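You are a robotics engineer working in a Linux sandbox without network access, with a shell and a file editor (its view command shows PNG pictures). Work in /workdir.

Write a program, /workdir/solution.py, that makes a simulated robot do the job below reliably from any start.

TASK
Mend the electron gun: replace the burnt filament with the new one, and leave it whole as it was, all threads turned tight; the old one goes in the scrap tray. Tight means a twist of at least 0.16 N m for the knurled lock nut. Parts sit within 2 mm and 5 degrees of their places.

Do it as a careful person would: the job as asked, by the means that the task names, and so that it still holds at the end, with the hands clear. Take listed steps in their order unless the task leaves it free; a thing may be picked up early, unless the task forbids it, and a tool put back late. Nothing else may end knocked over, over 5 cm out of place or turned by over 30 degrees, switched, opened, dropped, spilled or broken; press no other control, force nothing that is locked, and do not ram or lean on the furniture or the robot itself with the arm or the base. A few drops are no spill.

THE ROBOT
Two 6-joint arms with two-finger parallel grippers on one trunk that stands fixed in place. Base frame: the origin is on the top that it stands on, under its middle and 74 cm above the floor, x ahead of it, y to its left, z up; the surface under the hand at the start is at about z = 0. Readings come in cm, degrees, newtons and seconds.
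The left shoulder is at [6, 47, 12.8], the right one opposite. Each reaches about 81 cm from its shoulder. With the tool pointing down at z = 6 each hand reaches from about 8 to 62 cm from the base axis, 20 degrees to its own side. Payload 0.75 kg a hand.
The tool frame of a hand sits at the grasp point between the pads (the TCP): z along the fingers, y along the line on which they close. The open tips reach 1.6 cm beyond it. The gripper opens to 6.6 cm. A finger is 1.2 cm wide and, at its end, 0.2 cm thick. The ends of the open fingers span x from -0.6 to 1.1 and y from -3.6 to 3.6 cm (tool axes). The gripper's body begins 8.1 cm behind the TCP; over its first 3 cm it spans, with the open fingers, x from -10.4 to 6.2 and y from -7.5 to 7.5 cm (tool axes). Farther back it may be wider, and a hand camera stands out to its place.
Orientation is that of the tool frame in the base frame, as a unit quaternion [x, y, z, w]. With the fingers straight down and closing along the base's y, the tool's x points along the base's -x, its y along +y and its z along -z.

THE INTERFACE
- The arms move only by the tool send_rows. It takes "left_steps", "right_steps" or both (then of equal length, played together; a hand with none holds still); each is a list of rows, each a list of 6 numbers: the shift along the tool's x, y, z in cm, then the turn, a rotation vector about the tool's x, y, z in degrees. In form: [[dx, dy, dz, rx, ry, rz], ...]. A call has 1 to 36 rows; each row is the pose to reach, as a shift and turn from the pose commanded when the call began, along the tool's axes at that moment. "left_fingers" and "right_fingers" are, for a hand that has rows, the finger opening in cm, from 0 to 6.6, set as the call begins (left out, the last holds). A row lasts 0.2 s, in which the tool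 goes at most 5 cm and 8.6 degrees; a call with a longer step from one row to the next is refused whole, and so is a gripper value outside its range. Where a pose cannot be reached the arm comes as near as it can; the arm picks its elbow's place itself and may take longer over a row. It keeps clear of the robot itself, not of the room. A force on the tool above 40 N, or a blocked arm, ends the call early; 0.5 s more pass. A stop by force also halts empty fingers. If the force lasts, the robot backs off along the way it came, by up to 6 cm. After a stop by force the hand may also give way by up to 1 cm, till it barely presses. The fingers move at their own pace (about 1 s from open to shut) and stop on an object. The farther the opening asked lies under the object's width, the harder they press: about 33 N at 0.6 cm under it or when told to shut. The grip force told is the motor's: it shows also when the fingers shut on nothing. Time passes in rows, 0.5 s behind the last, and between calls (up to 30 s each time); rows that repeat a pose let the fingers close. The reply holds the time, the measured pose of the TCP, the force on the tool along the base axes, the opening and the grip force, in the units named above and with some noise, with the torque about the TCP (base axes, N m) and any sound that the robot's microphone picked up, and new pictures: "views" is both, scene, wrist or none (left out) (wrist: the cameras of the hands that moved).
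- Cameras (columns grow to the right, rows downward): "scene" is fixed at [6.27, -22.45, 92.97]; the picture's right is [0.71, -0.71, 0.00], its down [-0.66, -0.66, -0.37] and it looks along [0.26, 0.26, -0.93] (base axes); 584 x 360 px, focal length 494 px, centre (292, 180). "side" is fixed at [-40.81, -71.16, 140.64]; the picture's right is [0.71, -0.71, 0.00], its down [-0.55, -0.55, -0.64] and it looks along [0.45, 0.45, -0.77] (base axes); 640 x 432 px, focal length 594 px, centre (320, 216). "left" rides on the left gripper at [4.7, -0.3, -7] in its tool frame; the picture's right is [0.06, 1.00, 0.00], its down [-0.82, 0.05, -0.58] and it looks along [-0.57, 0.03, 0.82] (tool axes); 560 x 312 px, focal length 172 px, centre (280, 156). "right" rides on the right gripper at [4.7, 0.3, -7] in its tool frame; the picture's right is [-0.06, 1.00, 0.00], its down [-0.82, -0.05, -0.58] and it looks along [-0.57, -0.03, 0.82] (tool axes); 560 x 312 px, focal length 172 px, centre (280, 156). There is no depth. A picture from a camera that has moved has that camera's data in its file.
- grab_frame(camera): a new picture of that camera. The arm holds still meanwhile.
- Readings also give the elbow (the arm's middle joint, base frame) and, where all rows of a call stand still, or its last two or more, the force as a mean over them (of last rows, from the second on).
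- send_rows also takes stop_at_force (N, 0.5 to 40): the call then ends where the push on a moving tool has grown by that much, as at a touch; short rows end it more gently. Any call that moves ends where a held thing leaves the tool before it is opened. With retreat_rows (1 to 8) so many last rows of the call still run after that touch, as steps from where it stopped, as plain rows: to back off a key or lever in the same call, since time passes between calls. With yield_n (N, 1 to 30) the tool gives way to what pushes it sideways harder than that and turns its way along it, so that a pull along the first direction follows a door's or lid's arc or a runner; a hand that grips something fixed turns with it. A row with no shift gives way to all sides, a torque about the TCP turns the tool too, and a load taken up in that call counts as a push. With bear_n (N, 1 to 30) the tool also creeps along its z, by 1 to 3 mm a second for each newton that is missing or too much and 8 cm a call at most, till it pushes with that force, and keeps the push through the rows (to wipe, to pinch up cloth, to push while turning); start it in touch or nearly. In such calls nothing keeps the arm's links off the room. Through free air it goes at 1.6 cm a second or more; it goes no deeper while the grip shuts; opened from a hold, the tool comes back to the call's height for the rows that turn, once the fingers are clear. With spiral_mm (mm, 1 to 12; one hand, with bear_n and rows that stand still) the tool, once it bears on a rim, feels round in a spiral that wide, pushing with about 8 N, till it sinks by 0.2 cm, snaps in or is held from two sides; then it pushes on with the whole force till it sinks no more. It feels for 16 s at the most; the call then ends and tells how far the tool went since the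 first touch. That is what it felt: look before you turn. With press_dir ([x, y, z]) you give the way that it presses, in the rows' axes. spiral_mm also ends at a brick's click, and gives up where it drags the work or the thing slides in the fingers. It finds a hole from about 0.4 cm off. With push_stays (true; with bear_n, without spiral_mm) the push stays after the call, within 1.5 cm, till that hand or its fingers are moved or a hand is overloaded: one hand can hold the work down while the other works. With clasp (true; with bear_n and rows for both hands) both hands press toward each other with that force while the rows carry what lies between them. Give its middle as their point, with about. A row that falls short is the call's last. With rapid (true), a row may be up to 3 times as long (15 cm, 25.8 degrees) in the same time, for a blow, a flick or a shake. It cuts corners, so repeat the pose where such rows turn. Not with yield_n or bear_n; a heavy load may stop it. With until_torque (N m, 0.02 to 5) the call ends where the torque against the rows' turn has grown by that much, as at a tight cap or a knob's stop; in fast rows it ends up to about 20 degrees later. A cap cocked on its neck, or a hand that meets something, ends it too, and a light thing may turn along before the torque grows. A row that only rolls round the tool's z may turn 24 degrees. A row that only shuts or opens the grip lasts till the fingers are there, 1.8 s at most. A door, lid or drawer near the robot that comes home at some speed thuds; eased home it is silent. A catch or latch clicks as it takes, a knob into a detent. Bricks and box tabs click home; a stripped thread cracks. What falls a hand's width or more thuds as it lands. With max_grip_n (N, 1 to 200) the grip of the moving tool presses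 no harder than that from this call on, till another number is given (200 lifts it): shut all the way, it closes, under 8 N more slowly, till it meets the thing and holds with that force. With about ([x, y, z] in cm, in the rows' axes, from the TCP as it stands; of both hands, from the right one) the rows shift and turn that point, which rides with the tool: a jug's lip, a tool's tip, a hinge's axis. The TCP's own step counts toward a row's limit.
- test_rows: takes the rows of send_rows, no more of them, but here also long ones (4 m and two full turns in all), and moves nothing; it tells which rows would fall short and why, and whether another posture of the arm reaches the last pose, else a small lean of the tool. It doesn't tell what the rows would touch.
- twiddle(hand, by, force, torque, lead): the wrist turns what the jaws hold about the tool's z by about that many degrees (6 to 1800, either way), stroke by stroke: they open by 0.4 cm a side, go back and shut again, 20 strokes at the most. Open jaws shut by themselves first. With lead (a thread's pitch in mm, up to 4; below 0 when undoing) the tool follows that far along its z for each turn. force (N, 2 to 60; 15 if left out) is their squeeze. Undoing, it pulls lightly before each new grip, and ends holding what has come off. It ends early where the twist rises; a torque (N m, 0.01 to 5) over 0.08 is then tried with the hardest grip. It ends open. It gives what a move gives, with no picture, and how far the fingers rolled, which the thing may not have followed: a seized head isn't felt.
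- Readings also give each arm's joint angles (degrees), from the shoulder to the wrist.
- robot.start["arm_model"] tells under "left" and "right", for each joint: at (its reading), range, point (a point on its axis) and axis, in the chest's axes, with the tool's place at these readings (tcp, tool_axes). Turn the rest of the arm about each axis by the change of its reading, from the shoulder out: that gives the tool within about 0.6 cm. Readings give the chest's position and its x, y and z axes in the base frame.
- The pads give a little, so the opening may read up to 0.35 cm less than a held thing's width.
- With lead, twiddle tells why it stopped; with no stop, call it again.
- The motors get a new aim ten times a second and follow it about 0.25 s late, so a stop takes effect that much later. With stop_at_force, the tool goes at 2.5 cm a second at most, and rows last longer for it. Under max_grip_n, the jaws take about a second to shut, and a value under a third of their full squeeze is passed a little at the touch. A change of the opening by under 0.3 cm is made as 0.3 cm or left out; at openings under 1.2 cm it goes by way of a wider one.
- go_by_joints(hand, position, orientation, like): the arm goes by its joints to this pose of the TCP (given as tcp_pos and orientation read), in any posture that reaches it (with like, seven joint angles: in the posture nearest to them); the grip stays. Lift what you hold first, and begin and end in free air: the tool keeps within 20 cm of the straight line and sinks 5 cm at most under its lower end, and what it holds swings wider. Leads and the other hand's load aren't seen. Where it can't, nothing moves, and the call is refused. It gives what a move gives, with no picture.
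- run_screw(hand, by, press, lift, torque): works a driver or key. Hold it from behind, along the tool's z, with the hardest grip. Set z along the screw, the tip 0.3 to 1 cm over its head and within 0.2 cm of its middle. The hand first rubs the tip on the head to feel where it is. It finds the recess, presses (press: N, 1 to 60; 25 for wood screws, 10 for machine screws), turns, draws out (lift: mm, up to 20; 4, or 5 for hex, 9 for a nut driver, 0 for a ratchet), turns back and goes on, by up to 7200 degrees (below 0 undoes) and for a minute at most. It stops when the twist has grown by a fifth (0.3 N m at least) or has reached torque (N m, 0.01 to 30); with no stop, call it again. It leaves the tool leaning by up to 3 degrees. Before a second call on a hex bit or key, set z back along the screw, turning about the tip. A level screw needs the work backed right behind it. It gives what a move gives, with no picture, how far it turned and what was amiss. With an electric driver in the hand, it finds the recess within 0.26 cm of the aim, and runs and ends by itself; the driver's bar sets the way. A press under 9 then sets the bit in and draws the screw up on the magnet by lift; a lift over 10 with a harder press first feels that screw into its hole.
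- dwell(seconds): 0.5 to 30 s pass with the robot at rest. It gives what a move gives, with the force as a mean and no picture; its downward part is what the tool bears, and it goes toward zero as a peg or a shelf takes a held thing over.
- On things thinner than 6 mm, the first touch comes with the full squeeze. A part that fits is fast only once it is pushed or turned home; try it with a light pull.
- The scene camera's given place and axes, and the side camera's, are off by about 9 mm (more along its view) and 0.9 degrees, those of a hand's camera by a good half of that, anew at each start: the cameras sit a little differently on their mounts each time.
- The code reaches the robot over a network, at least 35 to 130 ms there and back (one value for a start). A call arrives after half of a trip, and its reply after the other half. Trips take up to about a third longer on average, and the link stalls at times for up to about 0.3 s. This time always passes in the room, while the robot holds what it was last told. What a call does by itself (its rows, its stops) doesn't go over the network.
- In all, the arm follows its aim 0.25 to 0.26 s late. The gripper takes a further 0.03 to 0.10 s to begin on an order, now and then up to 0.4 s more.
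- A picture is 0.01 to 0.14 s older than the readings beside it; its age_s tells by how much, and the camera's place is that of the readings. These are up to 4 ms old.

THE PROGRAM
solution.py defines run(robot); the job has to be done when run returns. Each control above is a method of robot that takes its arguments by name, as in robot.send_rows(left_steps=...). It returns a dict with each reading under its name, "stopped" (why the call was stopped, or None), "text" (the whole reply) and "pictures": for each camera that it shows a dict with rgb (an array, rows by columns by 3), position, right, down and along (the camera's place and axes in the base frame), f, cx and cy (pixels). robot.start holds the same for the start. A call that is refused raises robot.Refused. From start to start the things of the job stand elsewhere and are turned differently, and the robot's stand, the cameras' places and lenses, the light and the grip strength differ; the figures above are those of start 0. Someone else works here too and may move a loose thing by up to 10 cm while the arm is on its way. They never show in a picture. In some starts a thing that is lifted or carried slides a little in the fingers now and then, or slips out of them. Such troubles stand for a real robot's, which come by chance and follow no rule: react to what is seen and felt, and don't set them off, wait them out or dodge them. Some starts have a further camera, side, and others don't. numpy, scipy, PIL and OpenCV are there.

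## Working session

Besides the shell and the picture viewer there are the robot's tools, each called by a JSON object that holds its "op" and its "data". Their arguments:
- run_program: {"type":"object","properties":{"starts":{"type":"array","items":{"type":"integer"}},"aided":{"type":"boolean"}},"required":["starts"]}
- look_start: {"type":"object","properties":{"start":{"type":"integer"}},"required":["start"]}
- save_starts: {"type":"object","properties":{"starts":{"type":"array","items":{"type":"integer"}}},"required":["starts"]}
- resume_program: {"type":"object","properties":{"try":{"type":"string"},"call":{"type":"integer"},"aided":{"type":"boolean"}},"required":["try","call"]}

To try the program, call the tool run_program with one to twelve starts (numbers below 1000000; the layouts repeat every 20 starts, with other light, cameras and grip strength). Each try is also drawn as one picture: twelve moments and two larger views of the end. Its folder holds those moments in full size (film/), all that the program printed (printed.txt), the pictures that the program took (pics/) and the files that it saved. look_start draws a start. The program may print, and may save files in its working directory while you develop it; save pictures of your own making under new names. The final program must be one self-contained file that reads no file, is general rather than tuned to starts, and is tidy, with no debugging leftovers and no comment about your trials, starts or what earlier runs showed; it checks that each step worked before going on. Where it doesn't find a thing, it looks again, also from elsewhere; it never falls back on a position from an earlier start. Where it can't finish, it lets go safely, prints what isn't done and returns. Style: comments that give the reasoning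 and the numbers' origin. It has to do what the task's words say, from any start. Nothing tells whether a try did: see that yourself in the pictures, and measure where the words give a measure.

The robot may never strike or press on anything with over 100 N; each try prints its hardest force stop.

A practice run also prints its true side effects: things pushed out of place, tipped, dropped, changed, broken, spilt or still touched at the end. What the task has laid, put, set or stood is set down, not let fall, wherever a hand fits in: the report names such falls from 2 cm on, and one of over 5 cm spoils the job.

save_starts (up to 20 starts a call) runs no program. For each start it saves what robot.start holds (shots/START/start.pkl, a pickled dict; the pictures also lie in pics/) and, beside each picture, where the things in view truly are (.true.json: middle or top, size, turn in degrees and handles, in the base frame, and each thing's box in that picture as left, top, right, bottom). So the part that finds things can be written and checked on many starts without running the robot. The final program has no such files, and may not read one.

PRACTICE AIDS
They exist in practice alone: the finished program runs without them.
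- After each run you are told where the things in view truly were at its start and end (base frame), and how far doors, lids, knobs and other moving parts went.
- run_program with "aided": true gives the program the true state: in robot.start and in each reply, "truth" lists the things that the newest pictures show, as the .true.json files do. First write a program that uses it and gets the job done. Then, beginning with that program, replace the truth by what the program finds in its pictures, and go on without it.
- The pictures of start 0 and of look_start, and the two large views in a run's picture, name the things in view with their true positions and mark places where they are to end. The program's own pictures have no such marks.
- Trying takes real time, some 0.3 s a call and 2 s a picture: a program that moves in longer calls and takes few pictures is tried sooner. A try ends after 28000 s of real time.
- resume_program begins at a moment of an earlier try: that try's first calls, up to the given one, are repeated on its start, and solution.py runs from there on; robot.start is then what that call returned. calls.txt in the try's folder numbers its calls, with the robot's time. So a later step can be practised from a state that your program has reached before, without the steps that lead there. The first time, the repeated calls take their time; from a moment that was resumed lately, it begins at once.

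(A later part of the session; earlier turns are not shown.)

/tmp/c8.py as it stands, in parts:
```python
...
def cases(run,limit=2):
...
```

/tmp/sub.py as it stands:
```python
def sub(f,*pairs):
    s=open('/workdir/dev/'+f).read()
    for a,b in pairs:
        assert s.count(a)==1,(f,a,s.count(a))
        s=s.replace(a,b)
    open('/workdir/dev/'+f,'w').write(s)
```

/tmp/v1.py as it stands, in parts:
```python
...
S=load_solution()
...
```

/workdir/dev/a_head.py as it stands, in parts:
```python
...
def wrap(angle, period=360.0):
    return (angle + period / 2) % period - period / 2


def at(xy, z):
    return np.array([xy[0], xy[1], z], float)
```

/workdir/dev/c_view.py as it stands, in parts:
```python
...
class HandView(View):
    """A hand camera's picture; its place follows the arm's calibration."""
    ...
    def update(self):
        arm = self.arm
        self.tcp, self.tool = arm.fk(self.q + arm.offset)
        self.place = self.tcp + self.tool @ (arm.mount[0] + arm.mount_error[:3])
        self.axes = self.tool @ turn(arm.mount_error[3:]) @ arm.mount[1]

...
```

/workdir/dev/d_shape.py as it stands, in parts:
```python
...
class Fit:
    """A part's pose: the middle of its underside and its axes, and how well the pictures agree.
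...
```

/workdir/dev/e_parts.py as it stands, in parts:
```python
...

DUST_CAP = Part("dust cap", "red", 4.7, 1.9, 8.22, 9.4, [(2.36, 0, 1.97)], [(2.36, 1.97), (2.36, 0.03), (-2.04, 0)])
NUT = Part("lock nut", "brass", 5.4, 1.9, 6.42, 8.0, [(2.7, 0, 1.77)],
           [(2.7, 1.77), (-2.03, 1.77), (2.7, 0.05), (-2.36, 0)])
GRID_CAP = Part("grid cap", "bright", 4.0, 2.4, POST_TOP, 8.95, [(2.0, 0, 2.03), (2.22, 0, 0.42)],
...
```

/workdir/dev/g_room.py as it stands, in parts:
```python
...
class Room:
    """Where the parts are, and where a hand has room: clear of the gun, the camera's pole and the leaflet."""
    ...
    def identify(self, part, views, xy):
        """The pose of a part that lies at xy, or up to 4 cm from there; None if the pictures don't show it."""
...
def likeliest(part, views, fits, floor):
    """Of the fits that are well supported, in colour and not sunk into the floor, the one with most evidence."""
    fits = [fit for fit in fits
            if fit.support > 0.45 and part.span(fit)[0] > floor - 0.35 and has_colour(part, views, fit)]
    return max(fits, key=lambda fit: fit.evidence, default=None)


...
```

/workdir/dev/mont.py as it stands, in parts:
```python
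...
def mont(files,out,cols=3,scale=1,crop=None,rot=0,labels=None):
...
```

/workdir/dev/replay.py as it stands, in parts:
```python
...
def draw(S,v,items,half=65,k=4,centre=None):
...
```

```bash
cd /workdir; sed -n 421,820p dev/h_job.py; cat dev/k_run.py dev/y_dbg.py dev/log.py
```

```text
    def take(self, part, liked):
        """Get a part into a hand, from the gun or from wherever it lies."""
        if self.held and self.held[1] is not part:
            self.park()
        if self.held is None and part in self.room.stack:
            arm = liked or self.right
            fit = self.on_gun(part, arm)
            if fit is None:
                self.room.fallen.add(part)
            else:
                self.take_off(arm, part, fit)
        if self.held is None:
            self.fetch(part, liked)

    def obtain(self, part, liked):
        """Get a part into a hand the right way up. Setting it down with the hand pitched rights it."""
        for _ in range(6):
            self.take(part, liked)
            # A filament rests at a slant on its pins and its rim, and is put in with the hand pitched.
            axis = self.held[2].R[:, 2]
            if abs(axis[1]) < 0.17 and abs(leaning(part, axis)) < (FALLEN + 8 if part.foot else 10):
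                return
            self.park()
        raise Trouble(f"the {part.name} does not stand up")

    # -------------------------------------------------------------- setting down

    def release(self):
        arm, part, hold = self.held
        arm.relax()
        arm.fingers(arm.width + 1.1)
        self.held = None
        self.lift(arm, part.span(hold.carried(*arm.pose))[1] + TIP + 1.0)

    def set_down(self, xy, floor, R):
        """Set the held part down with the hand turned as R."""
        arm, part, hold = self.held
        self.travel(arm, at(xy, floor + part.foot + part.grip + 3), R)
        tag('down ' + part.name)  #D
        hold = self.check_hold(self.look(arm))
        fit = hold.carried(np.zeros(3), R)
        if fit.tilt < 8:
            R = turn(np.degrees(np.cross(fit.R[:, 2], UP))) @ R     # the part is to stand upright
            fit = hold.carried(np.zeros(3), R)
        # What comes down first is the part or a corner of the fingertips.
        p = at(xy - part.middle(fit)[:2], floor - min(part.span(fit)[0], TIP * R[2, 2] - 0.6 * abs(R[2, 0])))
        arm.approach(p, R, above=1.0, tries=1)
        for _ in range(2):
            borne = arm.lower(p[2] - 0.8)
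            note('set', part.name, fit.tilt, borne, arm.pose[0] - p, trail(arm, p[2]))  #D
            if arm.pose[0][2] < p[2] + 0.6:
                break
        else:
            raise Trouble(f"something is in the way of the {part.name}")
        self.room.places[part] = part.middle(hold.carried(*arm.pose))[:2]
        self.room.stack.pop(part, None)
        self.room.fallen = self.room.fallen - {part} if fit.tilt < 8 else self.room.fallen | {part}
        self.release()

    def free_spot(self, arm, part, pitch=0.0):
        """Look for bare mat beside the gun, with room for a hand of that pitch; gives the place and the hand's turn."""
        room = self.room
        ahead, aside = PARKING.get(part, (-2, 18))
        spots = [np.array([x, y]) for x in np.arange(-12, 9.5, 1.5) for y in np.arange(13, 34, 1.5)]
        spots = np.array(sorted(spots, key=lambda spot: np.linalg.norm(spot - [ahead, aside])))
        around = np.vstack([circle(int(6 * r)) * r * [0.8, 1, 1] for r in np.arange(0.5, 5, 0.6)]) + UP
        turns = [upright(yaw, pitch) for yaw in ((0, 45, -45, 90, -90, 135, -135) if abs(pitch) > 15 else (0,))]
        clutter = Clutter()
        for xy in sorted(room.gun + spots * [1, -arm.sign], key=lambda xy: room.read(room.to_thing, xy)[0] < 4):
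            points = at(xy - [0.5, 0], 0) + around
            if any(np.linalg.norm(xy - other) < 7.4 for other in room.places.values()) or clutter.share(points) > 0.015:
                continue
            for R in turns:
                p = at(xy, part.grip)
                if room.crowding(p, R, OPEN) > 0 or arm.solve(p, R, arm.zero) is None:
                    continue
                tag('park ' + part.name)  #D
                view = self.look_from(arm, at(xy + [3, 7 * arm.sign], 14), upright(0))
                if self.holds(arm):
                    self.check_hold(view)
                clutter.add(view)
                note('park', xy, heading(R), pitch, view.shows(points).mean(), clutter.share(points))  #D
                if clutter.share(points) <= 0.015:
                    return xy, R
                break
        raise Trouble(f"there is no free place for the {part.name}")

    def park(self, spot=None):
        """Stand the held part on the mat beside the gun, as nearly upright as the hand's pitch allows."""
        arm, part, hold = self.held
        lean = leaning(part, hold.R[:, 2])
        # No pitch helps with a part that hangs on its head or obliquely; it is taken anew where there is room.
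        helps = 8 < abs(lean) < 160 and abs(hold.R[1, 2]) < OBLIQUE and part is not OLD
        pitch = np.clip(lean, *PITCH) if helps else 0
        xy, R = spot if spot and pitch == 0 else self.free_spot(arm, part, pitch)
        self.set_down(xy, 0, R)

    def put_on(self, under):
        """Lower the held part into its place; `under` is what it goes onto."""
        arm, part, hold = self.held
        gun, seat = self.room.gun, part.seat + (THREAD if part is NUT else 0)
        clear = self.room.top + part.foot + 1.2
        target = Fit(at(gun, POST_TOP if under is POST else under.seat), turn(UP * (self.survey.yaw + 90)))

        def over(yaw, past=0):
            # The tool's pose that holds the part upright and turned to yaw, over its place or past it.
            R = turn(UP * yaw) @ hold.R.T
            return at(gun, clear) - R @ hold.p - past * unit(R[:, 0] * [1, 1, 0]), R

        def strain(yaw):
            p, R = over(yaw)
            q = arm.solve(p, R)
            if q is None or abs(q[5]) > 166:
                return np.inf
            return abs(wrap(heading(R) - 25 * arm.sign)) / 90 + max(0, 50 - q[2]) / 10

        # A filament's pins fit either way round; the other parts fit at any turn.
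        yaw = min(target.yaw, target.yaw + 180, key=strain) if part.foot else -heading(hold.R.T)
        caught = []
        for _ in range(9):
            # One picture shows both the part and its place, so the camera's own error drops out.
            tag('sight ' + part.name)  #D
            view = self.look_from(arm, *over(yaw, 4))
            hold = self.check_hold(view)
            seen = getattr(under, "plain", under).fit([view], target, [0.15, 0.15, 0.02, 0, 0, 1.0, 0.3])
            note('target', seen.p - at(gun, target.p[2]), seen.yaw, seen.support)  #D
            if part in (GRID_CAP, NUT) and seen.support < 0.35 and self.sound is not under:
                raise Trouble(f"the {under.name} has to be seen to first")
            xy = gun - self.drift if part is DUST_CAP else seen.p[:2] if seen.support > 0.55 else gun
            R, offset = over(yaw)[1], next_offset(caught)
            p = at(xy + offset, seat) - R @ hold.p
            self.travel(arm, p + UP * (clear - seat), R)
            miss = arm.approach(p + UP * (part.mouth - seat), R, above=max(0.3, self.room.top - 0.4 - part.mouth) + 0.5)
            borne = arm.lower(p[2] - 0.3)
            note('lowered', part.name, 'off', offset, 'miss', miss[:2], arm.tries, borne, arm.pose[0] - p, 'yaw %.0f' % heading(R))  #D
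            note('      ', trail(arm, p[2]))  #D
            # Well inside its guide, a part is let go; drawn back, it could take along what is under it.
            if arm.pose[0][2] - p[2] < (0.25 if part is NUT else 0.55 * (part.mouth - seat)):
                self.room.stack[part] = seat + part.height
                return
            caught.append(offset + miss[:2])
            self.sound = None
            self.lift(arm, p[2] + clear - seat)
        self.park()     # taking it anew also measures it anew
        raise Trouble(f"the {part.name} does not go into its place")

    # -------------------------------------------------------------- the nut

    def regrip(self, arm, wound):
        """Take the nut anew with the wrist wound that far. The other joints keep their aims."""
        arm.fingers(OPEN)
        low = NUT.seat + THREAD / 2 + NUT.grip - arm.pose[0][2]
        if abs(low) > 0.3:
            arm.shift(UP * 0.7 * low)
        arm.roll(wound - arm.wound, 20)
        if not arm.shut(NUT.width, NUT.width):
            raise Dropped("the fingers lost the lock nut")
        note('regrip', arm.pose[0] - at(self.room.gun, 0), arm.width, arm.force)  #D

    def unscrew(self):
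        """Turn the held nut to the left till a light pull lifts it."""
        arm = self.held[0]
        arm.relax()
        for stroke in range(10):
            arm.roll(SWING - arm.wound, 7 if stroke == 0 else 12)
            p = arm.pose[0]  #D
            free = arm.tug()
            note('unscrew', stroke, p - at(self.room.gun, 0), np.array(arm.log))  #D
            if free:
                return
            self.regrip(arm, -SWING)
        raise Trouble("the lock nut does not come off")

    def nudge_grid_cap(self, arm, R):
        """Push the grid cap into the nut's middle along the line of the fingers. False if it was there.

        The arm cannot be set finer than half a millimetre, but the fingers can. So the hand stands
        still, 2.5 mm to one side, and the nearer finger comes in till the cap is in the middle.
        """
        p = at(self.room.gun, GRID_CAP.seat + GRID_CAP.face - 0.45 + TIP)
        arm.move(p + UP * 1.5, R, fingers=OPEN)
        gap, pushed = 0.03, False       # the pad's place is known to about this much
        for _ in range(16):
            tag('centre')  #D
            view = self.look(arm)
            nut, cap = (part.fit([view], Fit(at(p, part.seat)), [0.3, 0.3, 0.05, 0, 0, 0, 0.3])
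                        .within(view.tcp, view.tool).p[1] for part in (NUT, GRID_CAP))
            side = np.sign(cap - nut)
            note('  centre %.0f' % heading(R), 'hand', 10 * nut, 'z', view.tcp[2] - p[2], 'cap', 10 * (cap - nut), gap)  #D
            if abs(cap - nut) < 0.015:
                break
            if side * nut < 0.1 or abs(view.tcp[2] - p[2]) > 0.3:
                arm.approach(p - 0.25 * side * R[:, 1], R, within=0.1, tries=3)
                arm.relax()
                gap = 0.03
                continue
            arm.fingers(GRID_CAP.width + 2 * (side * nut + gap))
            arm.fingers(OPEN)
            gap, pushed = gap - 0.025, True
        return pushed

    def centre_grid_cap(self):
        """Let go of the nut, centre the grid cap in it, and take the nut again."""
        arm = self.held[0]
        self.release()
        for count, yaw in enumerate((90, 0, 90, 0)):
            if not self.nudge_grid_cap(arm, upright(yaw)) and count:
                break
        self.grasp(arm, NUT, Fit(at(self.room.gun, NUT.seat)), upright(heading(arm.pose[1]) + SWING - arm.wound))

    def screw_down(self, by):
        """Turn the held nut to the right, by that much at most. True if it got tight.

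        The wrist's friction shows in the torque, so the twist is what it has beyond that of the
        free run. The twist is over 0.2 N m in the last ten degrees, where the wrist creeps; then
        the nut stops hard. The turn ends at 0.38 N m, well before the fingers slip.
        """
        arm = self.held[0]
        friction, turned, creep, loaded = [0.14], 0.0, 0, 0
        arm.relax()
        trace = []  #D
        while turned < by - 3 or creep:
            if arm.wound < (-SWING - 25 if creep else -SWING + 5):
                self.regrip(arm, SWING)
            before = arm.wound
            if creep:
                arm.roll(-0.7, 1)
            elif arm.roll(-min(105, SWING + arm.wound, by - turned), 3, until_torque=0.18):
                friction.append(arm.torque[2])
            else:
                creep = 20
            turned += before - arm.wound
            twist = arm.torque[2] - np.median(friction)
            trace.append('%.0f/%.2f' % (turned, twist))  #D
            loaded += twist > 0.18
            creep = max(creep - 1, 4 * (twist > 0.18))
            if twist > 0.38 or loaded > 30:
                note('tight', np.median(friction), *trace)  #D
                return True
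        note('not tight', np.median(friction), *trace)  #D
        return False

    def tighten(self):
        """Run the held nut down to its seat.

        The grid cap has half a millimetre of play in the nut. If it touches the nut's lip, the
        nut runs on past its seat and at last drags the cap and the filament round. So the cap is
        centred before the last stroke, and that stroke is taken back if it finds no seat.
        """
        if self.screw_down(TURNS * 360 - 170):
            raise Trouble("the lock nut jams on its thread")
        for _ in range(6):
            self.centre_grid_cap()
            if self.screw_down(2 * SWING - 10):
                return
            self.held[0].roll(2 * SWING - 10, 12)
        if not self.screw_down(TURNS * 360):
            raise Trouble("the lock nut does not get tight")

    # -------------------------------------------------------------- the steps

    def remove(self, part):
        """Take a part off the gun, or from where it fell, and stand it on the mat."""
        room = self.room
        for _ in range(10):
            piece = next((piece for piece in self.pieces(part) if piece in room.stack or piece in room.fallen), None)
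            if self.held:
                self.park()
            elif piece is None:
                return
            else:
                # The place is found first, so that the part can be carried straight there, and low.
                spot = None if piece in room.fallen else self.free_spot(self.right, piece)
                self.take(piece, self.right)
                self.park(spot if self.holds(self.right) else None)
        raise Trouble(f"the {part.name} does not stand up")

    def discard(self):
        """Set the burnt filament down in the scrap tray."""
        xy = next((xy for xy in map(find_tray, self.vantages()) if xy is not None), None)
        if xy is None:
            raise Trouble("the scrap tray was not found")
        self.room.tray = xy
        self.take(OLD, self.arm_for(xy))
        arm = self.held[0]
        for _ in range(5):
            R = self.best_turn(arm, lambda R: at(xy, TRAY_FLOOR + PIN + OLD.grip), 4)
            tag('tray')  #D
            view = self.look_from(arm, at(xy, 15) - R[:, 0] * 1.5, R)
            before, xy = xy, find_tray(view)
            note('tray', before, xy)  #D
            if xy is None:
                break
            if self.held is None:
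                if np.linalg.norm(xy - self.room.places[OLD]) < 3:
                    return
                raise Trouble("the burnt filament is not in the scrap tray")
            if np.linalg.norm(xy - before) < 2:
                self.set_down(xy, TRAY_FLOOR, R)
        raise Trouble("the scrap tray is no longer where it was")

    def sits(self, part, arm):
        """Look whether a part sits right on the gun; its pose if it does."""
        fit = self.on_gun(part, arm)
        if fit is None and part.foot:       # one camera may be blinded by the white parts
            fit = self.on_gun(part, self.left if arm is self.right else self.right)
        T(self, part)  #D
        if fit is None or fit.tilt > 5 or abs(fit.p[2] - part.seat) > 0.25:
            return None
        self.sound = part
        self.room.fallen.discard(part)
        return fit

    def mount(self, part):
        """Put a part on the gun, and see that it sits right."""
        room, under = self.room, UNDER[part]
        if part is PAIR and self.apart:
            self.mount(SPACER)
            room.stack[PAIR] = max(room.stack.pop(piece) for piece in self.pieces(PAIR))
            self.apart, self.sound = False, PAIR
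        if self.held and self.held[1] is not part:
            self.park()
        if self.sound is part or (not self.held and part in room.stack and part not in (NUT, DUST_CAP)
                                  and self.sits(part, self.right)):
            return
        # A mishap may have upset what lies under it. Under the dust cap, the nut holds all fast.
        if self.sound is not under and part not in (NEW, DUST_CAP):
            if self.held or part in room.stack:
                self.remove(part)
            self.mount(under)
        self.obtain(part, None if part is NEW else self.right)
        arm = self.held[0]
        self.put_on(under)
        self.sound = None
        if part is NUT:
            self.tighten()
        self.release()
        fit = self.sits(part, arm)
        if fit is None:
            raise Trouble(f"the {part.name} does not sit right")
        # The nut centres what is under it, but the dust cap has 3 mm of play. The look errs by 0.6 mm.
        if part is DUST_CAP and room.from_gun(fit.p) > 0.13:
            self.drift += 0.6 * np.clip(fit.p[:2] - room.gun, -0.2, 0.2)
            self.sound = None
            raise Trouble("the dust cap sits off the middle")

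    def recover(self, trouble):
        """After a failed step: let go of what is lost or fast, and get the hands clear."""
        if self.held:
            arm, part, _ = self.held
            room, apart = self.room, self.room.from_gun(arm.pose[0])
            if isinstance(trouble, Dropped):
                self.held, room.places[part] = None, arm.pose[0][:2]
                room.fallen.add(part)
                # The hand has gone on a little since the part left it.
                if apart < 9:
                    room.stack.setdefault(part, room.top + part.height + part.foot)
                    self.sound = None
            elif apart < 5 and part is NUT and not arm.tug():
                room.stack.setdefault(part, NUT.seat + THREAD + NUT.height)
                self.release()
        for arm in (self.right, self.left):
            if arm not in self.resting:
                if not self.holds(arm):
                    arm.fingers(max(arm.width + 1.1, 4.0))
                self.lift(arm, arm.pose[0][2] + 3 * (self.room is None or self.room.from_gun(arm.pose[0]) < 5))
                self.rise(arm, 8 if self.holds(arm) else 14)

    def persist(self, step, *arguments):
        """Try a step up to ten times. Each try begins with a look, so it copes with moved things."""
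        failure = None
        for _ in range(10):
            try:
                if failure:
                    self.recover(failure)
                return step(*arguments)
            except Trouble as trouble:
                print(f"Hitch: {trouble}.")
                note('HITCH', trouble)  #D
                failure = trouble
        raise failure

    def withdraw(self, trouble):
        """Stand what is held on the mat, and take the hands away."""
        for step in (lambda: self.recover(trouble), lambda: self.held and self.park(),
                     lambda: self.rest(self.right), lambda: self.rest(self.left)):
            try:
                step()
            except Trouble as more:
                print(f"Hitch: {more}.")


def run(robot):
    robot = Logged(robot)  #D
    job = Job(robot)
    # The gun comes apart from the top down, and goes together in the reverse order.
    steps = [("measure the gun's place", job.calibrate)]
    steps += [(f"take off the {part.name}", job.remove, part) for part in (DUST_CAP, NUT, GRID_CAP, PAIR)]
    steps += [("put the burnt filament in the scrap tray", job.discard)]
    steps += [(f"fit the {part.name}", job.mount, part) for part in (NEW, PAIR, GRID_CAP, NUT, DUST_CAP)]
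    for count, (_, step, *arguments) in enumerate(steps):
        try:
            note('==', steps[count][0])  #D
            job.persist(step, *arguments)
        except Trouble as trouble:
            job.withdraw(trouble)
            print(f"Stopped, as {trouble}. Not done: {'; '.join(name for name, *_ in steps[count:])}.")
            return
    job.withdraw(None)
    robot.grab_frame(camera='scene')  #D
    print("The gun is mended.")

ROBOT=[None]; _old_init=Job.__init__
def _init(s,robot): ROBOT[0]=robot; ROBOT.append(s); _old_init(s,robot)
Job.__init__=_init
def _f(a):
    if isinstance(a,(float,np.floating)): return '%.2f'%a
    if isinstance(a,np.ndarray): return '['+' '.join('%.2f'%v for v in a.ravel())+']'
    return str(a)
_NF=open('notes.txt','w')
def note(*a):
    print('%d:'%ROBOT[0].n,*map(_f,a),file=_NF,flush=True)
    if a[0]=='calib':
        j=ROBOT[1]; pickle.dump(dict(xy=j.survey.xy,yaw=j.survey.yaw,arms={A.side:(A.offset,A.mount_error,A.base) for A in(j.left,j.right)}),open('state.pkl','wb'))
def trail(arm,z): return ' '.join('%.2f/%.2f/%.1f'%(a-z,b,c) for a,b,c in arm.log)
def tag(t): ROBOT[0].tag=t
def T(job,part):
    out=['%s %s y%s t%s;'%(t['name'].split()[-1],t['centre'],t.get('yaw'),t.get('tilt')) for t in ROBOT[0].truth.values() if t['name'].split()[-1] in('cap','nut','collar','spacer','filament') and (part is None or abs(t['centre'][2])>4)]
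    if out: note('  T',*out)

def _snap():
    if len(ROBOT)<2 or not hasattr(ROBOT[1],'resting'): return None
    j=ROBOT[1]; d={k:v for k,v in j.__dict__.items() if k not in('robot','survey')}
    import io; b=io.BytesIO(); P=pickle.Pickler(b)
    def pid(o):
        if isinstance(o,Part): return ('part',o.name)
        if isinstance(o,Logged): return ('robot',)
        if isinstance(o,(Arm,Room,Fit)): return None
    names={id(v):k for k,v in globals().items() if isinstance(v,Shape)}
    def enc(o):
        if id(o) in names: return ('$g',names[id(o)])
        if isinstance(o,Arm): return ('$a',o.side)
        if isinstance(o,Fit): return ('$f',o.__dict__)
        if isinstance(o,Room): return ('$r',{k:(v.astype('f2') if k=='to_paper' else enc(v)) for k,v in o.__dict__.items()})
        if isinstance(o,dict): return ('$d',[(enc(k),enc(v)) for k,v in o.items()])
        if isinstance(o,(list,set,tuple)): return ('$'+type(o).__name__,[enc(v) for v in o])
        return ('$',o)
    return dict(job=enc(d),arms={A.side:{k:v for k,v in A.__dict__.items() if k not in('robot','reply')} for A in(j.left,j.right)},sv=j.survey and (j.survey.xy,j.survey.yaw))
Logged.snap=staticmethod(_snap)
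def resume(robot,run,n,root=None):
    snaps=load_log(f'/workdir/runs/{run}/snap.pkl'); st=[s for k,s in snaps if k==n][0]
    now=robot.start; robot.start=pickle.load(open(f'/workdir/runs/{root or run}/log.pkl','rb'))[2]
    j=Job(robot); robot.n=n
    for A in (j.left,j.right): A.__dict__.update(st['arms'][A.side])
    def dec(o):
        t,v=o
        if t=='$g': return globals()[v]
        if t=='$a': return getattr(j,v)
        if t=='$f': f=Fit.__new__(Fit); f.__dict__.update(v); return f
        if t=='$r': r=Room.__new__(Room); r.__dict__.update({k:(x.astype(float) if k=='to_paper' else dec(x)) for k,x in v.items()}); return r
        if t=='$d': return {dec(k):dec(x) for k,x in v}
        if t=='$': return v
        return dict(list=list,set=set,tuple=tuple)[t[1:]](dec(x) for x in v)
    j.__dict__.update(dec(st['job'])); j.survey=Survey(st['sv'][0]); j.survey.yaw=st['sv'][1]
    return j

def capoff(view,nut):
    n,c=(P.fit([view],Fit(at(nut.p,P.seat)),[0.3,0.3,0.05,0,0,0,0.3]).within(view.tcp,view.tool).p for P in (NUT,GRID_CAP))
    return 10*(c-n)[:2]
import pickle, time as _time
class Logged:
    def __init__(s, robot):
        s._r=robot; s.start=robot.start; s.Refused=robot.Refused; s.f=open('log.pkl','wb'); s.g=open('snap.pkl','wb'); s.n=0; s.tag=''; s.truth={}
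        pickle.dump(('start',{},robot.start,''),s.f); s.f.flush()
    def __getattr__(s,name):
        fn=getattr(s._r,name)
        def call(**kw):
            pickle.dump((s.n,s.snap()),s.g); s.g.flush()
            rep=fn(**kw); s.n+=1
            if name=='grab_frame': s.truth={t['name']:t for t in rep.get('truth',[])}
            pickle.dump((name,kw,rep,s.tag),s.f); s.f.flush()
            return rep
        return call
def load_log(path):
    out=[]
    with open(path,'rb') as f:
        while True:
            try: out.append(pickle.load(f))
            except EOFError: return out
```

```bash
cd /workdir; cat /tmp/c8.py; echo ------; cat /tmp/v1.py; echo ------; cat /tmp/sub.py; echo -----; cat /tmp/e13.py; echo ----; cat dev/t_drop.txt dev/replay.py; nproc; ls runs | tail -30
```

```text
# offline test of Room.identify on logged examine views: c8.py RUN...   (every part that truly lies near is sought, and also the wrong rings)
import sys; sys.path.insert(0,'/tmp')
from v1 import *
import time,os
P={'dust cap':S.DUST_CAP,'knurled lock nut':S.NUT,'grid cap':S.GRID_CAP,'centring collar':S.COLLAR,'copper spacer':S.SPACER,'new filament':S.NEW,'burnt filament':S.OLD}
def groups(run):
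    g=[]
    for n,v in vs(run,0,1e9):
        v.n=n
        if g and (not v.tag.startswith('examine') or v.tag!=g[-1].tag or n-g[-1].n>4 or len(g)==3): yield g; g=[]
        if v.tag.startswith('examine'): g.append(v)
    if g: yield g
def room_of(run):
    st=pickle.load(open(f'runs/{run}/state.pkl','rb')); log=load_log(f'runs/{run}/log.pkl')
    sc=[l for l in log if l[0]=='grab_frame' and l[1]['camera']=='scene'][1]
    return S.Room(S.View(sc[2]['pictures']['scene']),st['xy'],st['yaw'])
def cases(run,limit=2):
    room=room_of(run); room.stack={}; seen={}
    for g in groups(run):
        c=g[-1].tcp[:2]; T={t['name']:t for v in g for t in v.truth}
        for n,t in T.items():
            key=(n,round(t['tilt']/20) if 'tilt' in t else 0)
            if n in P and t['centre'][2]<5 and np.linalg.norm(c-t['centre'][:2])<3.5 and tuple(t['centre']) not in seen.setdefault(key,set()) and len(seen[key])<limit:
                seen[key].add(tuple(t['centre'])); part=P[n]
                if n=='centring collar' and 'copper spacer' in T and np.linalg.norm(np.subtract(T['copper spacer']['centre'],t['centre']))<1: part=S.PAIR
                if n=='copper spacer' and 'centring collar' in T and np.linalg.norm(np.subtract(T['centring collar']['centre'],t['centre']))<1: continue
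                for v in g: v.blocks=[(S.Fit(S.at(room.gun,0)),[(2.9,1,6.2),(2.1,1,7.15)])]
                room.tray=np.array(T['scrap tray']['centre'][:2]) if 'scrap tray' in T else None
                yield room,part,t,g
if __name__=='__main__':
  ims=[];lab=[]
  for run in sys.argv[1:]:
    for room,true,t,g in cases(run):
      for part in (S.RINGS if true in S.RINGS else [true]):
        t0=time.time(); xy=g[-1].tcp[:2]+0.5*g[-1].tool[:2,0]*-1; room.fallen={part}
        b=room.identify(part,g,xy)
        f=lambda x:'None' if x is None else 't%d s%.2f e%d'%(x.tilt,x.support,x.evidence)
        flip=b and S.likeliest(part,g,[x for x in room.fits if x.R[:,2]@b.R[:,2]<0.5],0)
        ok=(b is None) if part is not true else b is not None and abs(S.wrap(b.tilt-t['tilt'],180 if part is S.SPACER else 360))<9
        if not ok or part is true: print('  ' if ok else '!!',run[-7:],g[-1].n,part.name[:12],len(g),'true',true.name[:8],t['tilt'],'|',f(b),'| 2nd',f(flip),'| best',f(max(room.fits,key=lambda x:x.evidence)),'%.0fs'%(time.time()-t0))
        if not ok:
            b=b or max(room.fits,key=lambda x:x.evidence)
            for v in (g[0],g[-1]): ims.append(draw(S,v,[(part,b)],half=50,k=3)); lab.append('%s %d'%(part.name,g[-1].n))
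  if ims: mont(ims[:16],'/tmp/m.png',cols=4,labels=lab)
------
import sys; sys.path.insert(0,'/workdir/dev')
from replay import *; from mont import *
import numpy as np
S=load_solution()
def pics(run,ns):
    log=load_log(f'/workdir/runs/{run}/log.pkl')
    return [(n,log[n][3],list(log[n][2]['pictures'].values())[0]['rgb']) for n in ns if log[n][0]=='grab_frame']
def vs(run,a,b):
    log=load_log(f'/workdir/runs/{run}/log.pkl'); idx=[k for k,l in enumerate(log) if l[0]=='grab_frame' and l[1]['camera'] in('left','right')]
    V=views_of(S,run); return [(k,v) for k,v in zip(idx,V) if a<=k<=b]
def crops(run,a,b,p,half=45,k=4):
    return [(draw(S,v,[],half=half,k=k,centre=v.project(np.array(p,float))),'%d %s'%(n,v.tag)) for n,v in vs(run,a,b)]
if __name__=='__main__':
    c=crops('040_start9',529,546,[32.6,24,1],30,5)+crops('040_start0',301,307,[37.6,6.6,1.7],30,5)
    mont([x for x,_ in c],'/tmp/m.png',cols=4,labels=[l for _,l in c])
------
def sub(f,*pairs):
    s=open('/workdir/dev/'+f).read()
    for a,b in pairs:
        assert s.count(a)==1,(f,a,s.count(a))
        s=s.replace(a,b)
    open('/workdir/dev/'+f,'w').write(s)
-----
# drop test without reassembly: the script itself opens the fingers
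class Enough(Exception): pass
def drop(s,rng):
    arm,part,_=s.held; gun=s.room.gun
    pitch=rng.choice(PITCHES); a=rng.uniform(-2.3,-0.8)*arm.sign
    mid=at(gun+np.array([np.cos(a),np.sin(a)])*(rng.uniform(13,20) if pitch else rng.uniform(1,5.5)),0)
    mid[2]=max(s.room.ground(mid)+part.grip+part.foot+1.5,0 if not pitch else 7 if pitch<60 else 10)
    Rm=upright(0)
    if pitch:
        for yaw in rng.permutation(np.arange(-130,140,10)):
            q=arm.solve(mid,upright(yaw,pitch),arm.solve(mid,upright(yaw,pitch/2),arm.zero))
            if q is not None and abs(q[4])>35 and abs(q[3])<110 and abs(q[5])<140 and s.room.crowding(mid,upright(yaw,pitch),OPEN)==0: Rm=upright(yaw,pitch); break
    s.travel(arm,mid,Rm)
    arm.fingers(OPEN); arm.fingers(OPEN)
    if pitched(Rm): s.rise(arm,mid[2]+3); s.straighten(arm)
    tag('dropped'); s.look(arm); note('DROP',part.name,mid-at(gun,0),pitch); TT(part)
    s.recover(Dropped('test drop'))
NAMES={DUST_CAP:['dust cap'],NUT:['knurled lock nut'],GRID_CAP:['grid cap'],PAIR:['centring collar','copper spacer'],COLLAR:['centring collar'],SPACER:['copper spacer'],NEW:['new filament'],OLD:['burnt filament']}
def TT(part):
    note('  T',*['%s %s y%s t%s;'%(n,t['centre'],t.get('yaw'),t.get('tilt')) for n,t in ROBOT[0].truth.items() if n in NAMES[part]])
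def attempt(job,step,*a,n=4):
    failure=None
    for _ in range(n):
        if ROBOT[0].n>CAP: raise Enough
        try:
            if failure: job.recover(failure)
            step(*a); return True
        except Trouble as t: note('HITCH',t); failure=t
    try: job.recover(failure)
    except Trouble: pass
    return False
def run(robot):
    robot=Logged(robot); job=Job(robot)
    rng=np.random.default_rng(SEED+int(robot.start['pictures']['scene']['rgb'].sum())%100000)
    job.persist(job.calibrate); out=[]
    try:
        for part in ORDER:
            n0=robot.n; piece=job.pieces(part)[-1]
            if not attempt(job,job.take,piece,job.right): out.append(part.name+' NOT TAKEN'); break
            drop(job,rng); ok=attempt(job,job.remove,part)
            tag('after'); job.look(job.right); note('RESULT',part.name,ok,robot.n-n0); TT(part); out.append('%s %s %d'%(part.name[:8],ok,robot.n-n0))
            if not ok:
                job.held=None; job.right.fingers(OPEN); job.left.fingers(OPEN)
                for p in job.pieces(part): job.room.stack.pop(p,None)
    except Enough: pass
    print('; '.join(out))
----
# drop test: the script itself opens the fingers now and then
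_tr=Job.travel; DR=dict(n=0,last=None,rng=None,seen=set())
def travel(s,arm,p,R,fingers=None):
    if DR['rng'] is None: DR['rng']=np.random.default_rng(SEED+int(s.robot.start['pictures']['scene']['rgb'].sum())%100000)
    rng=DR['rng']
    if s.holds(arm) and DR['n']<MAXD and s.held[1] not in s.room.fallen and s.held[1] not in DR['seen'] and rng.random()<PD and not pitched(R):
        part=s.held[1]; here=arm.pose[0]; mid=here+rng.uniform(0,1)*(p-here)
        pitch=rng.choice(PITCHES)
        if pitch: mid=at(s.room.gun+unit((p if s.room.from_gun(p)>8 else here)[:2]-s.room.gun+[0,-arm.sign])*rng.uniform(12,20),0)
        mid[2]=max(mid[2],s.room.ground(mid)+part.grip+part.foot+1.5,0 if not pitch else 7 if pitch<60 else 11)
        Rm=upright(heading(arm.pose[1]))
        if pitch:
            for yaw in rng.permutation(np.arange(-130,140,10)):
                q=arm.solve(mid,upright(yaw,pitch),arm.solve(mid,upright(yaw,pitch/2),arm.zero))
                if q is not None and abs(q[4])>35 and abs(q[3])<110 and abs(q[5])<140 and s.room.crowding(mid,upright(yaw,pitch),OPEN)==0: Rm=upright(yaw,pitch); break
        _tr(s,arm,mid,Rm)
        arm.fingers(OPEN); arm.fingers(OPEN); DR['n']+=1; DR['seen'].add(part)
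        if pitched(Rm): s.rise(arm,mid[2]+3); s.straighten(arm)
        tag('dropped'); s.look(arm); note('DROP',part.name,mid-at(s.room.gun,0),pitch); T(s,None)
        raise Dropped('test drop')
    _tr(s,arm,p,R,fingers)
Job.travel=travel
import sys,glob,types; sys.path.insert(0,'/workdir/dev')
from log import *
def load_solution(extra=''):
    m=types.ModuleType('sol'); src=''.join(open(f).read() for f in sorted(glob.glob('/workdir/dev/[a-k]_*.py')))
    exec(compile(src+extra,'sol','exec'),m.__dict__); m.np.set_printoptions(suppress=True,linewidth=200,precision=2); return m
class Fake:
    def __init__(s,start): s.start=start
def views_of(S,run,pat='',root=None,cal=None):
    import re
    log=load_log(f'/workdir/runs/{run}/log.pkl'); st=pickle.load(open(f'/workdir/runs/{cal or run}/state.pkl','rb'))
    start=pickle.load(open('/workdir/runs/'+(root or st.get('root',run))+'/log.pkl','rb'))[2]
    arms={s:S.Arm(Fake(start),s) for s in('left','right')}
    if 'offset' in st: arms['right'].offset=st['offset']; arms['right'].mount_error=st['mount_error']
    for s,(o,m,*b) in st.get('arms',{}).items(): arms[s].offset=o; arms[s].mount_error=m; arms[s].base=b[0] if b else arms[s].base
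    out=[]
    for n,kw,rep,t in log:
        for a in arms.values():
            if a.side+'_tcp_pos' in rep and a.side+'_joint angles' in rep: a.take(rep)
        if n=='grab_frame' and kw['camera'] in arms and re.search(pat,t):
            v=S.HandView(rep['pictures'][kw['camera']],arms[kw['camera']]); v.tag=t; v.truth=rep.get('truth'); out.append(v)
    return out
def draw(S,v,items,half=65,k=4,centre=None):
    import cv2,numpy as np
    c=(v.project(items[0][1].p+S.UP) if centre is None else np.array(centre)).round().astype(int)
    M=np.array([[k,0,-k*(c[0]-half)],[0,k,-k*(c[1]-half)]],float)
    im=cv2.warpAffine(np.clip(v.rgb,0,255).astype("u1"),M,(2*half*k,2*half*k),flags=cv2.INTER_CUBIC)
    for (shape,fit),col in zip(items,[(0,255,0),(255,0,255),(0,128,255),(255,255,0)]*9):
        P=shape.outline(v,fit)[1] if hasattr(shape,'outline') else v.project(fit.place(shape))
        for p in P: cv2.circle(im,tuple((((p-c+half)*k)*16).round().astype(int).tolist()),14,col,-1,cv2.LINE_AA,4)
    return im
2
037_start1
037_start11
037_start2
037_start3
037_start4
037_start7
038_start1
038_start13
038_start15
038_start17
038_start18
038_start19
038_start3
038_start4
038_start5
038_start7
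038_start8
038_start9
039_start15
039_start3
039_start4
039_start9
040_start0
040_start3
040_start6
040_start9
041_start1
041_start12
041_start15
041_start5
```

```bash
cd /workdir; cp -r dev /tmp/dev_bak_041; cat > /tmp/p1.py <<'E'
import sys; sys.path.insert(0,'/tmp')
from sub import sub
sub('e_parts.py',
('[(2.36, 0, 1.97)], [(2.36, 1.97), (2.36, 0.03), (-2.04, 0)])','[(2.36, 0.03, 1.97)],\n                [(2.36, 1.97), (2.36, 0.03), (-2.04, 0.03)])'),
('[(2.7, 0, 1.77)],\n           [(2.7, 1.77), (-2.03, 1.77), (2.7, 0.05), (-2.36, 0)])','[(2.7, 0.03, 1.77)],\n           [(2.7, 1.77), (-2.03, 1.77), (2.7, 0.03), (-2.36, 0.03)])'))
E
python3 /tmp/p1.py; (python3 /tmp/c8.py 040_start0 040_start3 040_start6 040_start9 > /tmp/o1.txt 2>&1 &) ; time python3 /tmp/c8.py 041_start1 041_start12 041_start15 041_start5 > /tmp/o2.txt 2>&1; sleep 20; cat /tmp/o1.txt /tmp/o2.txt
```

```text
Shell command timed out.
Tool interaction exceeded 880.0 seconds.
```

```bash

```

```text
(no output)
```

```bash
cd /workdir; pgrep -af c8.py; cat /tmp/o1.txt /tmp/o2.txt; free -g; grep -n "0.03" dev/e_parts.py; ls /tmp/bash_jobs.*/ | tail -3
```

```text
               total        used        free      shared  buff/cache   available
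Mem:               3           0           3           0           0           3
Swap:              0           0           0
47:DUST_CAP = Part("dust cap", "red", 4.7, 1.9, 8.22, 9.4, [(2.36, 0.03, 1.97)],
48:                [(2.36, 1.97), (2.36, 0.03), (-2.04, 0.03)])
49:NUT = Part("lock nut", "brass", 5.4, 1.9, 6.42, 8.0, [(2.7, 0.03, 1.77)],
50:           [(2.7, 1.77), (-2.03, 1.77), (2.7, 0.03), (-2.36, 0.03)])
07d1a95cf084
2f99ddab603b
```

```bash
cd /workdir; ls -la runs/04*/log.pkl; df -h /workdir /tmp | cat
cat > /tmp/c9.py <<'E'
# cache cases: c9.py RUN -> /tmp/cases/RUN.pkl
import sys; sys.path.insert(0,'/tmp')
from c8 import *
os.makedirs('/tmp/cases',exist_ok=True)
def pack(v): return dict(rgb=np.clip(v.rgb,0,400).astype('f2'),f=v.f,centre=v.centre,place=v.place,axes=v.axes,tcp=v.tcp,tool=v.tool,width=v.width,n=v.n,tag=v.tag,truth=v.truth)
run=sys.argv[1]; out=[]
for room,true,t,g in cases(run):
    out.append(dict(room={k:v for k,v in room.__dict__.items() if k not in('stack','places','fallen')},true=true.name,t=t,g=[pack(v) for v in g]))
pickle.dump(out,open(f'/tmp/cases/{run}.pkl','wb')); print(run,len(out))
E
for r in 040_start0 040_start3 040_start6 040_start9 041_start1 041_start12 041_start15 041_start5; do timeout 60 python3 /tmp/c9.py $r; done
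```

```text
-rw-r--r-- 1 agent agent  97161592 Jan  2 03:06 runs/040_start0/log.pkl
-rw-r--r-- 1 agent agent  44685513 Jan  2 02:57 runs/040_start3/log.pkl
-rw-r--r-- 1 agent agent 145287502 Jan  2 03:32 runs/040_start6/log.pkl
-rw-r--r-- 1 agent agent 377687728 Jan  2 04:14 runs/040_start9/log.pkl
-rw-r--r-- 1 agent agent 104919849 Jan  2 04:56 runs/041_start1/log.pkl
-rw-r--r-- 1 agent agent 143921888 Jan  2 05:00 runs/041_start12/log.pkl
-rw-r--r-- 1 agent agent  92544635 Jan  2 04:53 runs/041_start15/log.pkl
-rw-r--r-- 1 agent agent  93268654 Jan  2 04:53 runs/041_start5/log.pkl
Filesystem      Size  Used Avail Use% Mounted on
/dev/vda        252G   12G   70G  15% /
/dev/vda        252G   12G   70G  15% /
040_start0 1
040_start3 0
040_start6 11
040_start9 3
041_start1 6
041_start12 7
041_start15 6
041_start5 6
```

```bash
cd /workdir; cat > /tmp/c10.py <<'E'
# offline test of Room.identify on cached cases: c10.py [regex on 'run n name']
import os; os.environ['OMP_NUM_THREADS']=os.environ['OPENBLAS_NUM_THREADS']='1'
import sys,re,glob,time; sys.path.insert(0,'/tmp')
from v1 import *
import cv2
PARTS={p.name:p for p in (S.DUST_CAP,S.NUT,S.GRID_CAP,S.COLLAR,S.SPACER,S.PAIR,S.NEW,S.OLD)}
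P={'dust cap':S.DUST_CAP,'knurled lock nut':S.NUT,'grid cap':S.GRID_CAP,'centring collar':S.COLLAR,'copper spacer':S.SPACER,'new filament':S.NEW,'burnt filament':S.OLD}
def load(pat=''):
    for f in sorted(glob.glob('/tmp/cases/*.pkl')):
        run=os.path.basename(f)[:-4]
        for c in pickle.load(open(f,'rb')):
            name='%s %d %s t%s'%(run,c['g'][-1]['n'],c['true'],c['t'].get('tilt'))
            if not re.search(pat,name): continue
            room=S.Room.__new__(S.Room); room.__dict__.update(c['room']); room.stack={}; room.places={}; room.fallen=set(); g=[]
            for d in c['g']:
                v=S.HandView.__new__(S.HandView); v.__dict__.update(d); v.rgb=v.rgb.astype('f4'); v.smooth=cv2.GaussianBlur(v.rgb,(0,0),0.5)
                v.blocks=[(S.Fit(S.at(room.gun,0)),[(2.9,1,6.2),(2.1,1,7.15)])]; g.append(v)
            true=PARTS[c['true']]
            for t in (t for v in g for t in v.truth):
                q=P.get(t['name'])
                if q and q is not true and t['centre'][2]<5 and q not in (S.RINGS if true in S.RINGS else ())and q not in (S.NEW,S.OLD): room.places[q]=np.array(t['centre'][:2])
            yield name,room,true,c['t'],g
f=lambda x:'None' if x is None else 't%d s%.2f e%d'%(x.tilt,x.support,x.evidence)
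if __name__=='__main__':
  ims=[];lab=[]
  for name,room,true,t,g in load(sys.argv[1] if len(sys.argv)>1 else ''):
      for part in (S.RINGS if true in S.RINGS else [true]):
        t0=time.time(); xy=g[-1].tcp[:2]+0.5*g[-1].tool[:2,0]*-1; room.fallen={part}
        b=room.identify(part,g,xy)
        flip=b and S.likeliest(part,g,[x for x in room.fits if x.R[:,2]@b.R[:,2]<0.5],0)
        ok=(b is None) if part is not true else b is not None and abs(S.wrap(b.tilt-t['tilt'],180 if part is S.SPACER else 360))<9
        if not ok or part is true: print('  ' if ok else '!!',name[4:],'as',part.name[:8] if part is not true else '',len(g),'|',f(b),'| 2nd',f(flip),'| best',f(max(room.fits,key=lambda x:x.evidence)),'%.0fs'%(time.time()-t0),flush=True)
        if not ok:
            b=b or max(room.fits,key=lambda x:x.evidence)
            for v in (g[0],g[-1]): ims.append(draw(S,v,[(part,b)],half=50,k=3)); lab.append('%s %d'%(part.name,g[-1].n))
  if ims: mont(ims[:16],'/tmp/m.png',cols=4,labels=lab)
E
time timeout 500 python3 /tmp/c10.py
```

```text
   start0 307 burnt filament t33 as  1 | t30 s0.92 e47 | 2nd t149 s0.94 e33 | best t30 s0.92 e47 1s
   start6 253 lock nut t90 as  3 | t89 s0.60 e118 | 2nd t89 s0.53 e75 | best t89 s0.60 e118 2s
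   start6 270 lock nut t90 as  3 | t89 s0.53 e61 | 2nd t89 s0.49 e42 | best t89 s0.53 e61 2s
   start6 309 lock nut t0 as  3 | t0 s0.99 e279 | 2nd t169 s0.52 e60 | best t0 s0.99 e279 2s
   start6 464 burnt filament t132 as  3 | t133 s0.61 e0 | 2nd t46 s0.61 e50 | best t46 s0.61 e50 2s
   start6 594 new filament t0 as  3 | t0 s0.78 e141 | 2nd t174 s0.80 e66 | best t0 s0.78 e141 3s
   start6 660 new filament t33 as  3 | t33 s0.92 e182 | 2nd None | best t33 s0.92 e182 3s
   start6 733 collar with its spacer t0 as  3 | t0 s0.94 e177 | 2nd None | best t0 s0.94 e177 0s
   start6 755 collar with its spacer t0 as  3 | t0 s0.85 e147 | 2nd None | best t0 s0.85 e147 0s
!! start6 755 collar with its spacer t0 as copper s 3 | t4 s0.87 e152 | 2nd None | best t4 s0.87 e152 1s
   start6 1007 grid cap t0 as  3 | t0 s0.86 e151 | 2nd None | best t0 s0.86 e151 2s
   start6 1056 lock nut t0 as  3 | t0 s0.91 e241 | 2nd t179 s0.56 e80 | best t0 s0.91 e241 2s
   start6 1219 dust cap t0 as  3 | t0 s0.84 e118 | 2nd t178 s0.53 e59 | best t0 s0.84 e118 2s
   start9 329 new filament t33 as  3 | t33 s0.95 e169 | 2nd None | best t33 s0.95 e169 2s
   start9 537 new filament t132 as  3 | t132 s0.77 e0 | 2nd t47 s0.77 e93 | best t47 s0.77 e93 2s
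   start9 588 new filament t132 as  3 | t133 s0.80 e0 | 2nd t46 s0.80 e94 | best t46 s0.80 e94 3s
   start1 134 dust cap t180 as  3 | t178 s0.80 e182 | 2nd t1 s0.99 e156 | best t178 s0.80 e182 2s
   start1 186 dust cap t87 as  3 | t88 s0.64 e107 | 2nd t89 s0.65 e91 | best t88 s0.64 e107 1s
   start1 221 dust cap t0 as  3 | t2 s0.81 e111 | 2nd t170 s0.56 e70 | best t2 s0.81 e111 2s
   start1 257 dust cap t90 as  3 | t91 s0.60 e110 | 2nd t88 s0.59 e70 | best t91 s0.60 e110 1s
   start1 292 dust cap t180 as  3 | t178 s0.77 e165 | 2nd t0 s0.92 e137 | best t178 s0.77 e165 2s
   start1 374 dust cap t0 as  3 | t0 s0.89 e129 | 2nd t169 s0.57 e71 | best t0 s0.89 e129 2s
   start12 120 dust cap t0 as  3 | t2 s0.91 e131 | 2nd t170 s0.57 e74 | best t2 s0.91 e131 2s
   start12 226 new filament t0 as  3 | t0 s0.80 e127 | 2nd t177 s0.81 e55 | best t0 s0.80 e127 3s
   start12 364 grid cap t180 as  3 | t175 s0.79 e139 | 2nd t23 s0.54 e43 | best t175 s0.79 e139 2s
   start12 414 grid cap t180 as  3 | t175 s0.75 e142 | 2nd t24 s0.64 e79 | best t175 s0.75 e142 2s
   start12 451 grid cap t97 as  3 | t96 s0.64 e143 | 2nd None | best t96 s0.64 e143 2s
   start12 551 copper spacer t180 as  3 | t0 s0.85 e148 | 2nd None | best t0 s0.85 e148 1s
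   start12 557 centring collar t180 as  3 | t175 s0.79 e134 | 2nd t0 s0.53 e55 | best t175 s0.79 e134 2s
!! start12 557 centring collar t180 as copper s 3 | t8 s0.60 e64 | 2nd None | best t8 s0.60 e64 1s
   start15 131 dust cap t180 as  3 | t179 s0.78 e170 | 2nd t0 s0.97 e150 | best t179 s0.78 e170 1s
   start15 170 dust cap t90 as  3 | t90 s0.63 e127 | 2nd t90 s0.70 e108 | best t90 s0.63 e127 1s
   start15 208 dust cap t0 as  3 | t0 s0.86 e114 | 2nd t172 s0.52 e50 | best t0 s0.86 e114 2s
   start15 247 dust cap t90 as  3 | t92 s0.66 e144 | 2nd t87 s0.69 e106 | best t92 s0.66 e144 1s
   start15 285 dust cap t180 as  3 | t179 s0.84 e165 | 2nd t0 s0.99 e122 | best t179 s0.84 e165 2s
   start15 364 dust cap t0 as  3 | t0 s0.90 e128 | 2nd t168 s0.55 e64 | best t0 s0.90 e128 2s
   start5 111 dust cap t0 as  3 | t3 s0.88 e122 | 2nd t176 s0.47 e30 | best t3 s0.88 e122 1s
   start5 145 dust cap t90 as  3 | t91 s0.69 e160 | 2nd t88 s0.72 e117 | best t91 s0.69 e160 1s
   start5 183 dust cap t180 as  3 | t178 s0.79 e174 | 2nd t0 s0.99 e154 | best t178 s0.79 e174 2s
   start5 219 dust cap t90 as  3 | t90 s0.66 e145 | 2nd t89 s0.70 e107 | best t90 s0.66 e145 1s
   start5 256 dust cap t0 as  3 | t3 s0.85 e93 | 2nd t175 s0.57 e61 | best t3 s0.85 e93 2s
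   start5 330 dust cap t180 as  3 | t179 s0.77 e161 | 2nd t5 s0.75 e79 | best t179 s0.77 e161 2s
real	1m18.914s
user	1m17.212s
sys	0m3.486s
```

```bash
cd /workdir; cat > /tmp/c11.py <<'E'
import sys; sys.path.insert(0,'/tmp')
from c10 import *
ims=[];lab=[]
for name,room,true,t,g in load(sys.argv[1]):
    xy=g[-1].tcp[:2]-0.5*g[-1].tool[:2,0]; room.fallen={true}
    b=room.identify(true,g,xy) or max(room.fits,key=lambda x:x.evidence)
    print(name,b.R[:,2].round(2),f(b))
    for v in g: ims.append(draw(S,v,[(true,b)],half=42,k=3)); lab.append(name[4:17])
mont(ims[:24],'/tmp/m.png',cols=6,labels=lab)
E
timeout 200 python3 /tmp/c11.py 'dust cap t(87|90)'
```

```text
041_start1 186 dust cap t87 [1.   0.01 0.03] t88 s0.64 e107
041_start1 257 dust cap t90 [ 1.   -0.03 -0.03] t91 s0.60 e110
041_start15 170 dust cap t90 [ 1.    0.04 -0.  ] t90 s0.63 e127
041_start15 247 dust cap t90 [ 1.   -0.02 -0.04] t92 s0.66 e144
041_start5 145 dust cap t90 [ 1.    0.03 -0.03] t91 s0.69 e160
041_start5 219 dust cap t90 [ 1.   -0.02 -0.01] t90 s0.66 e145
```

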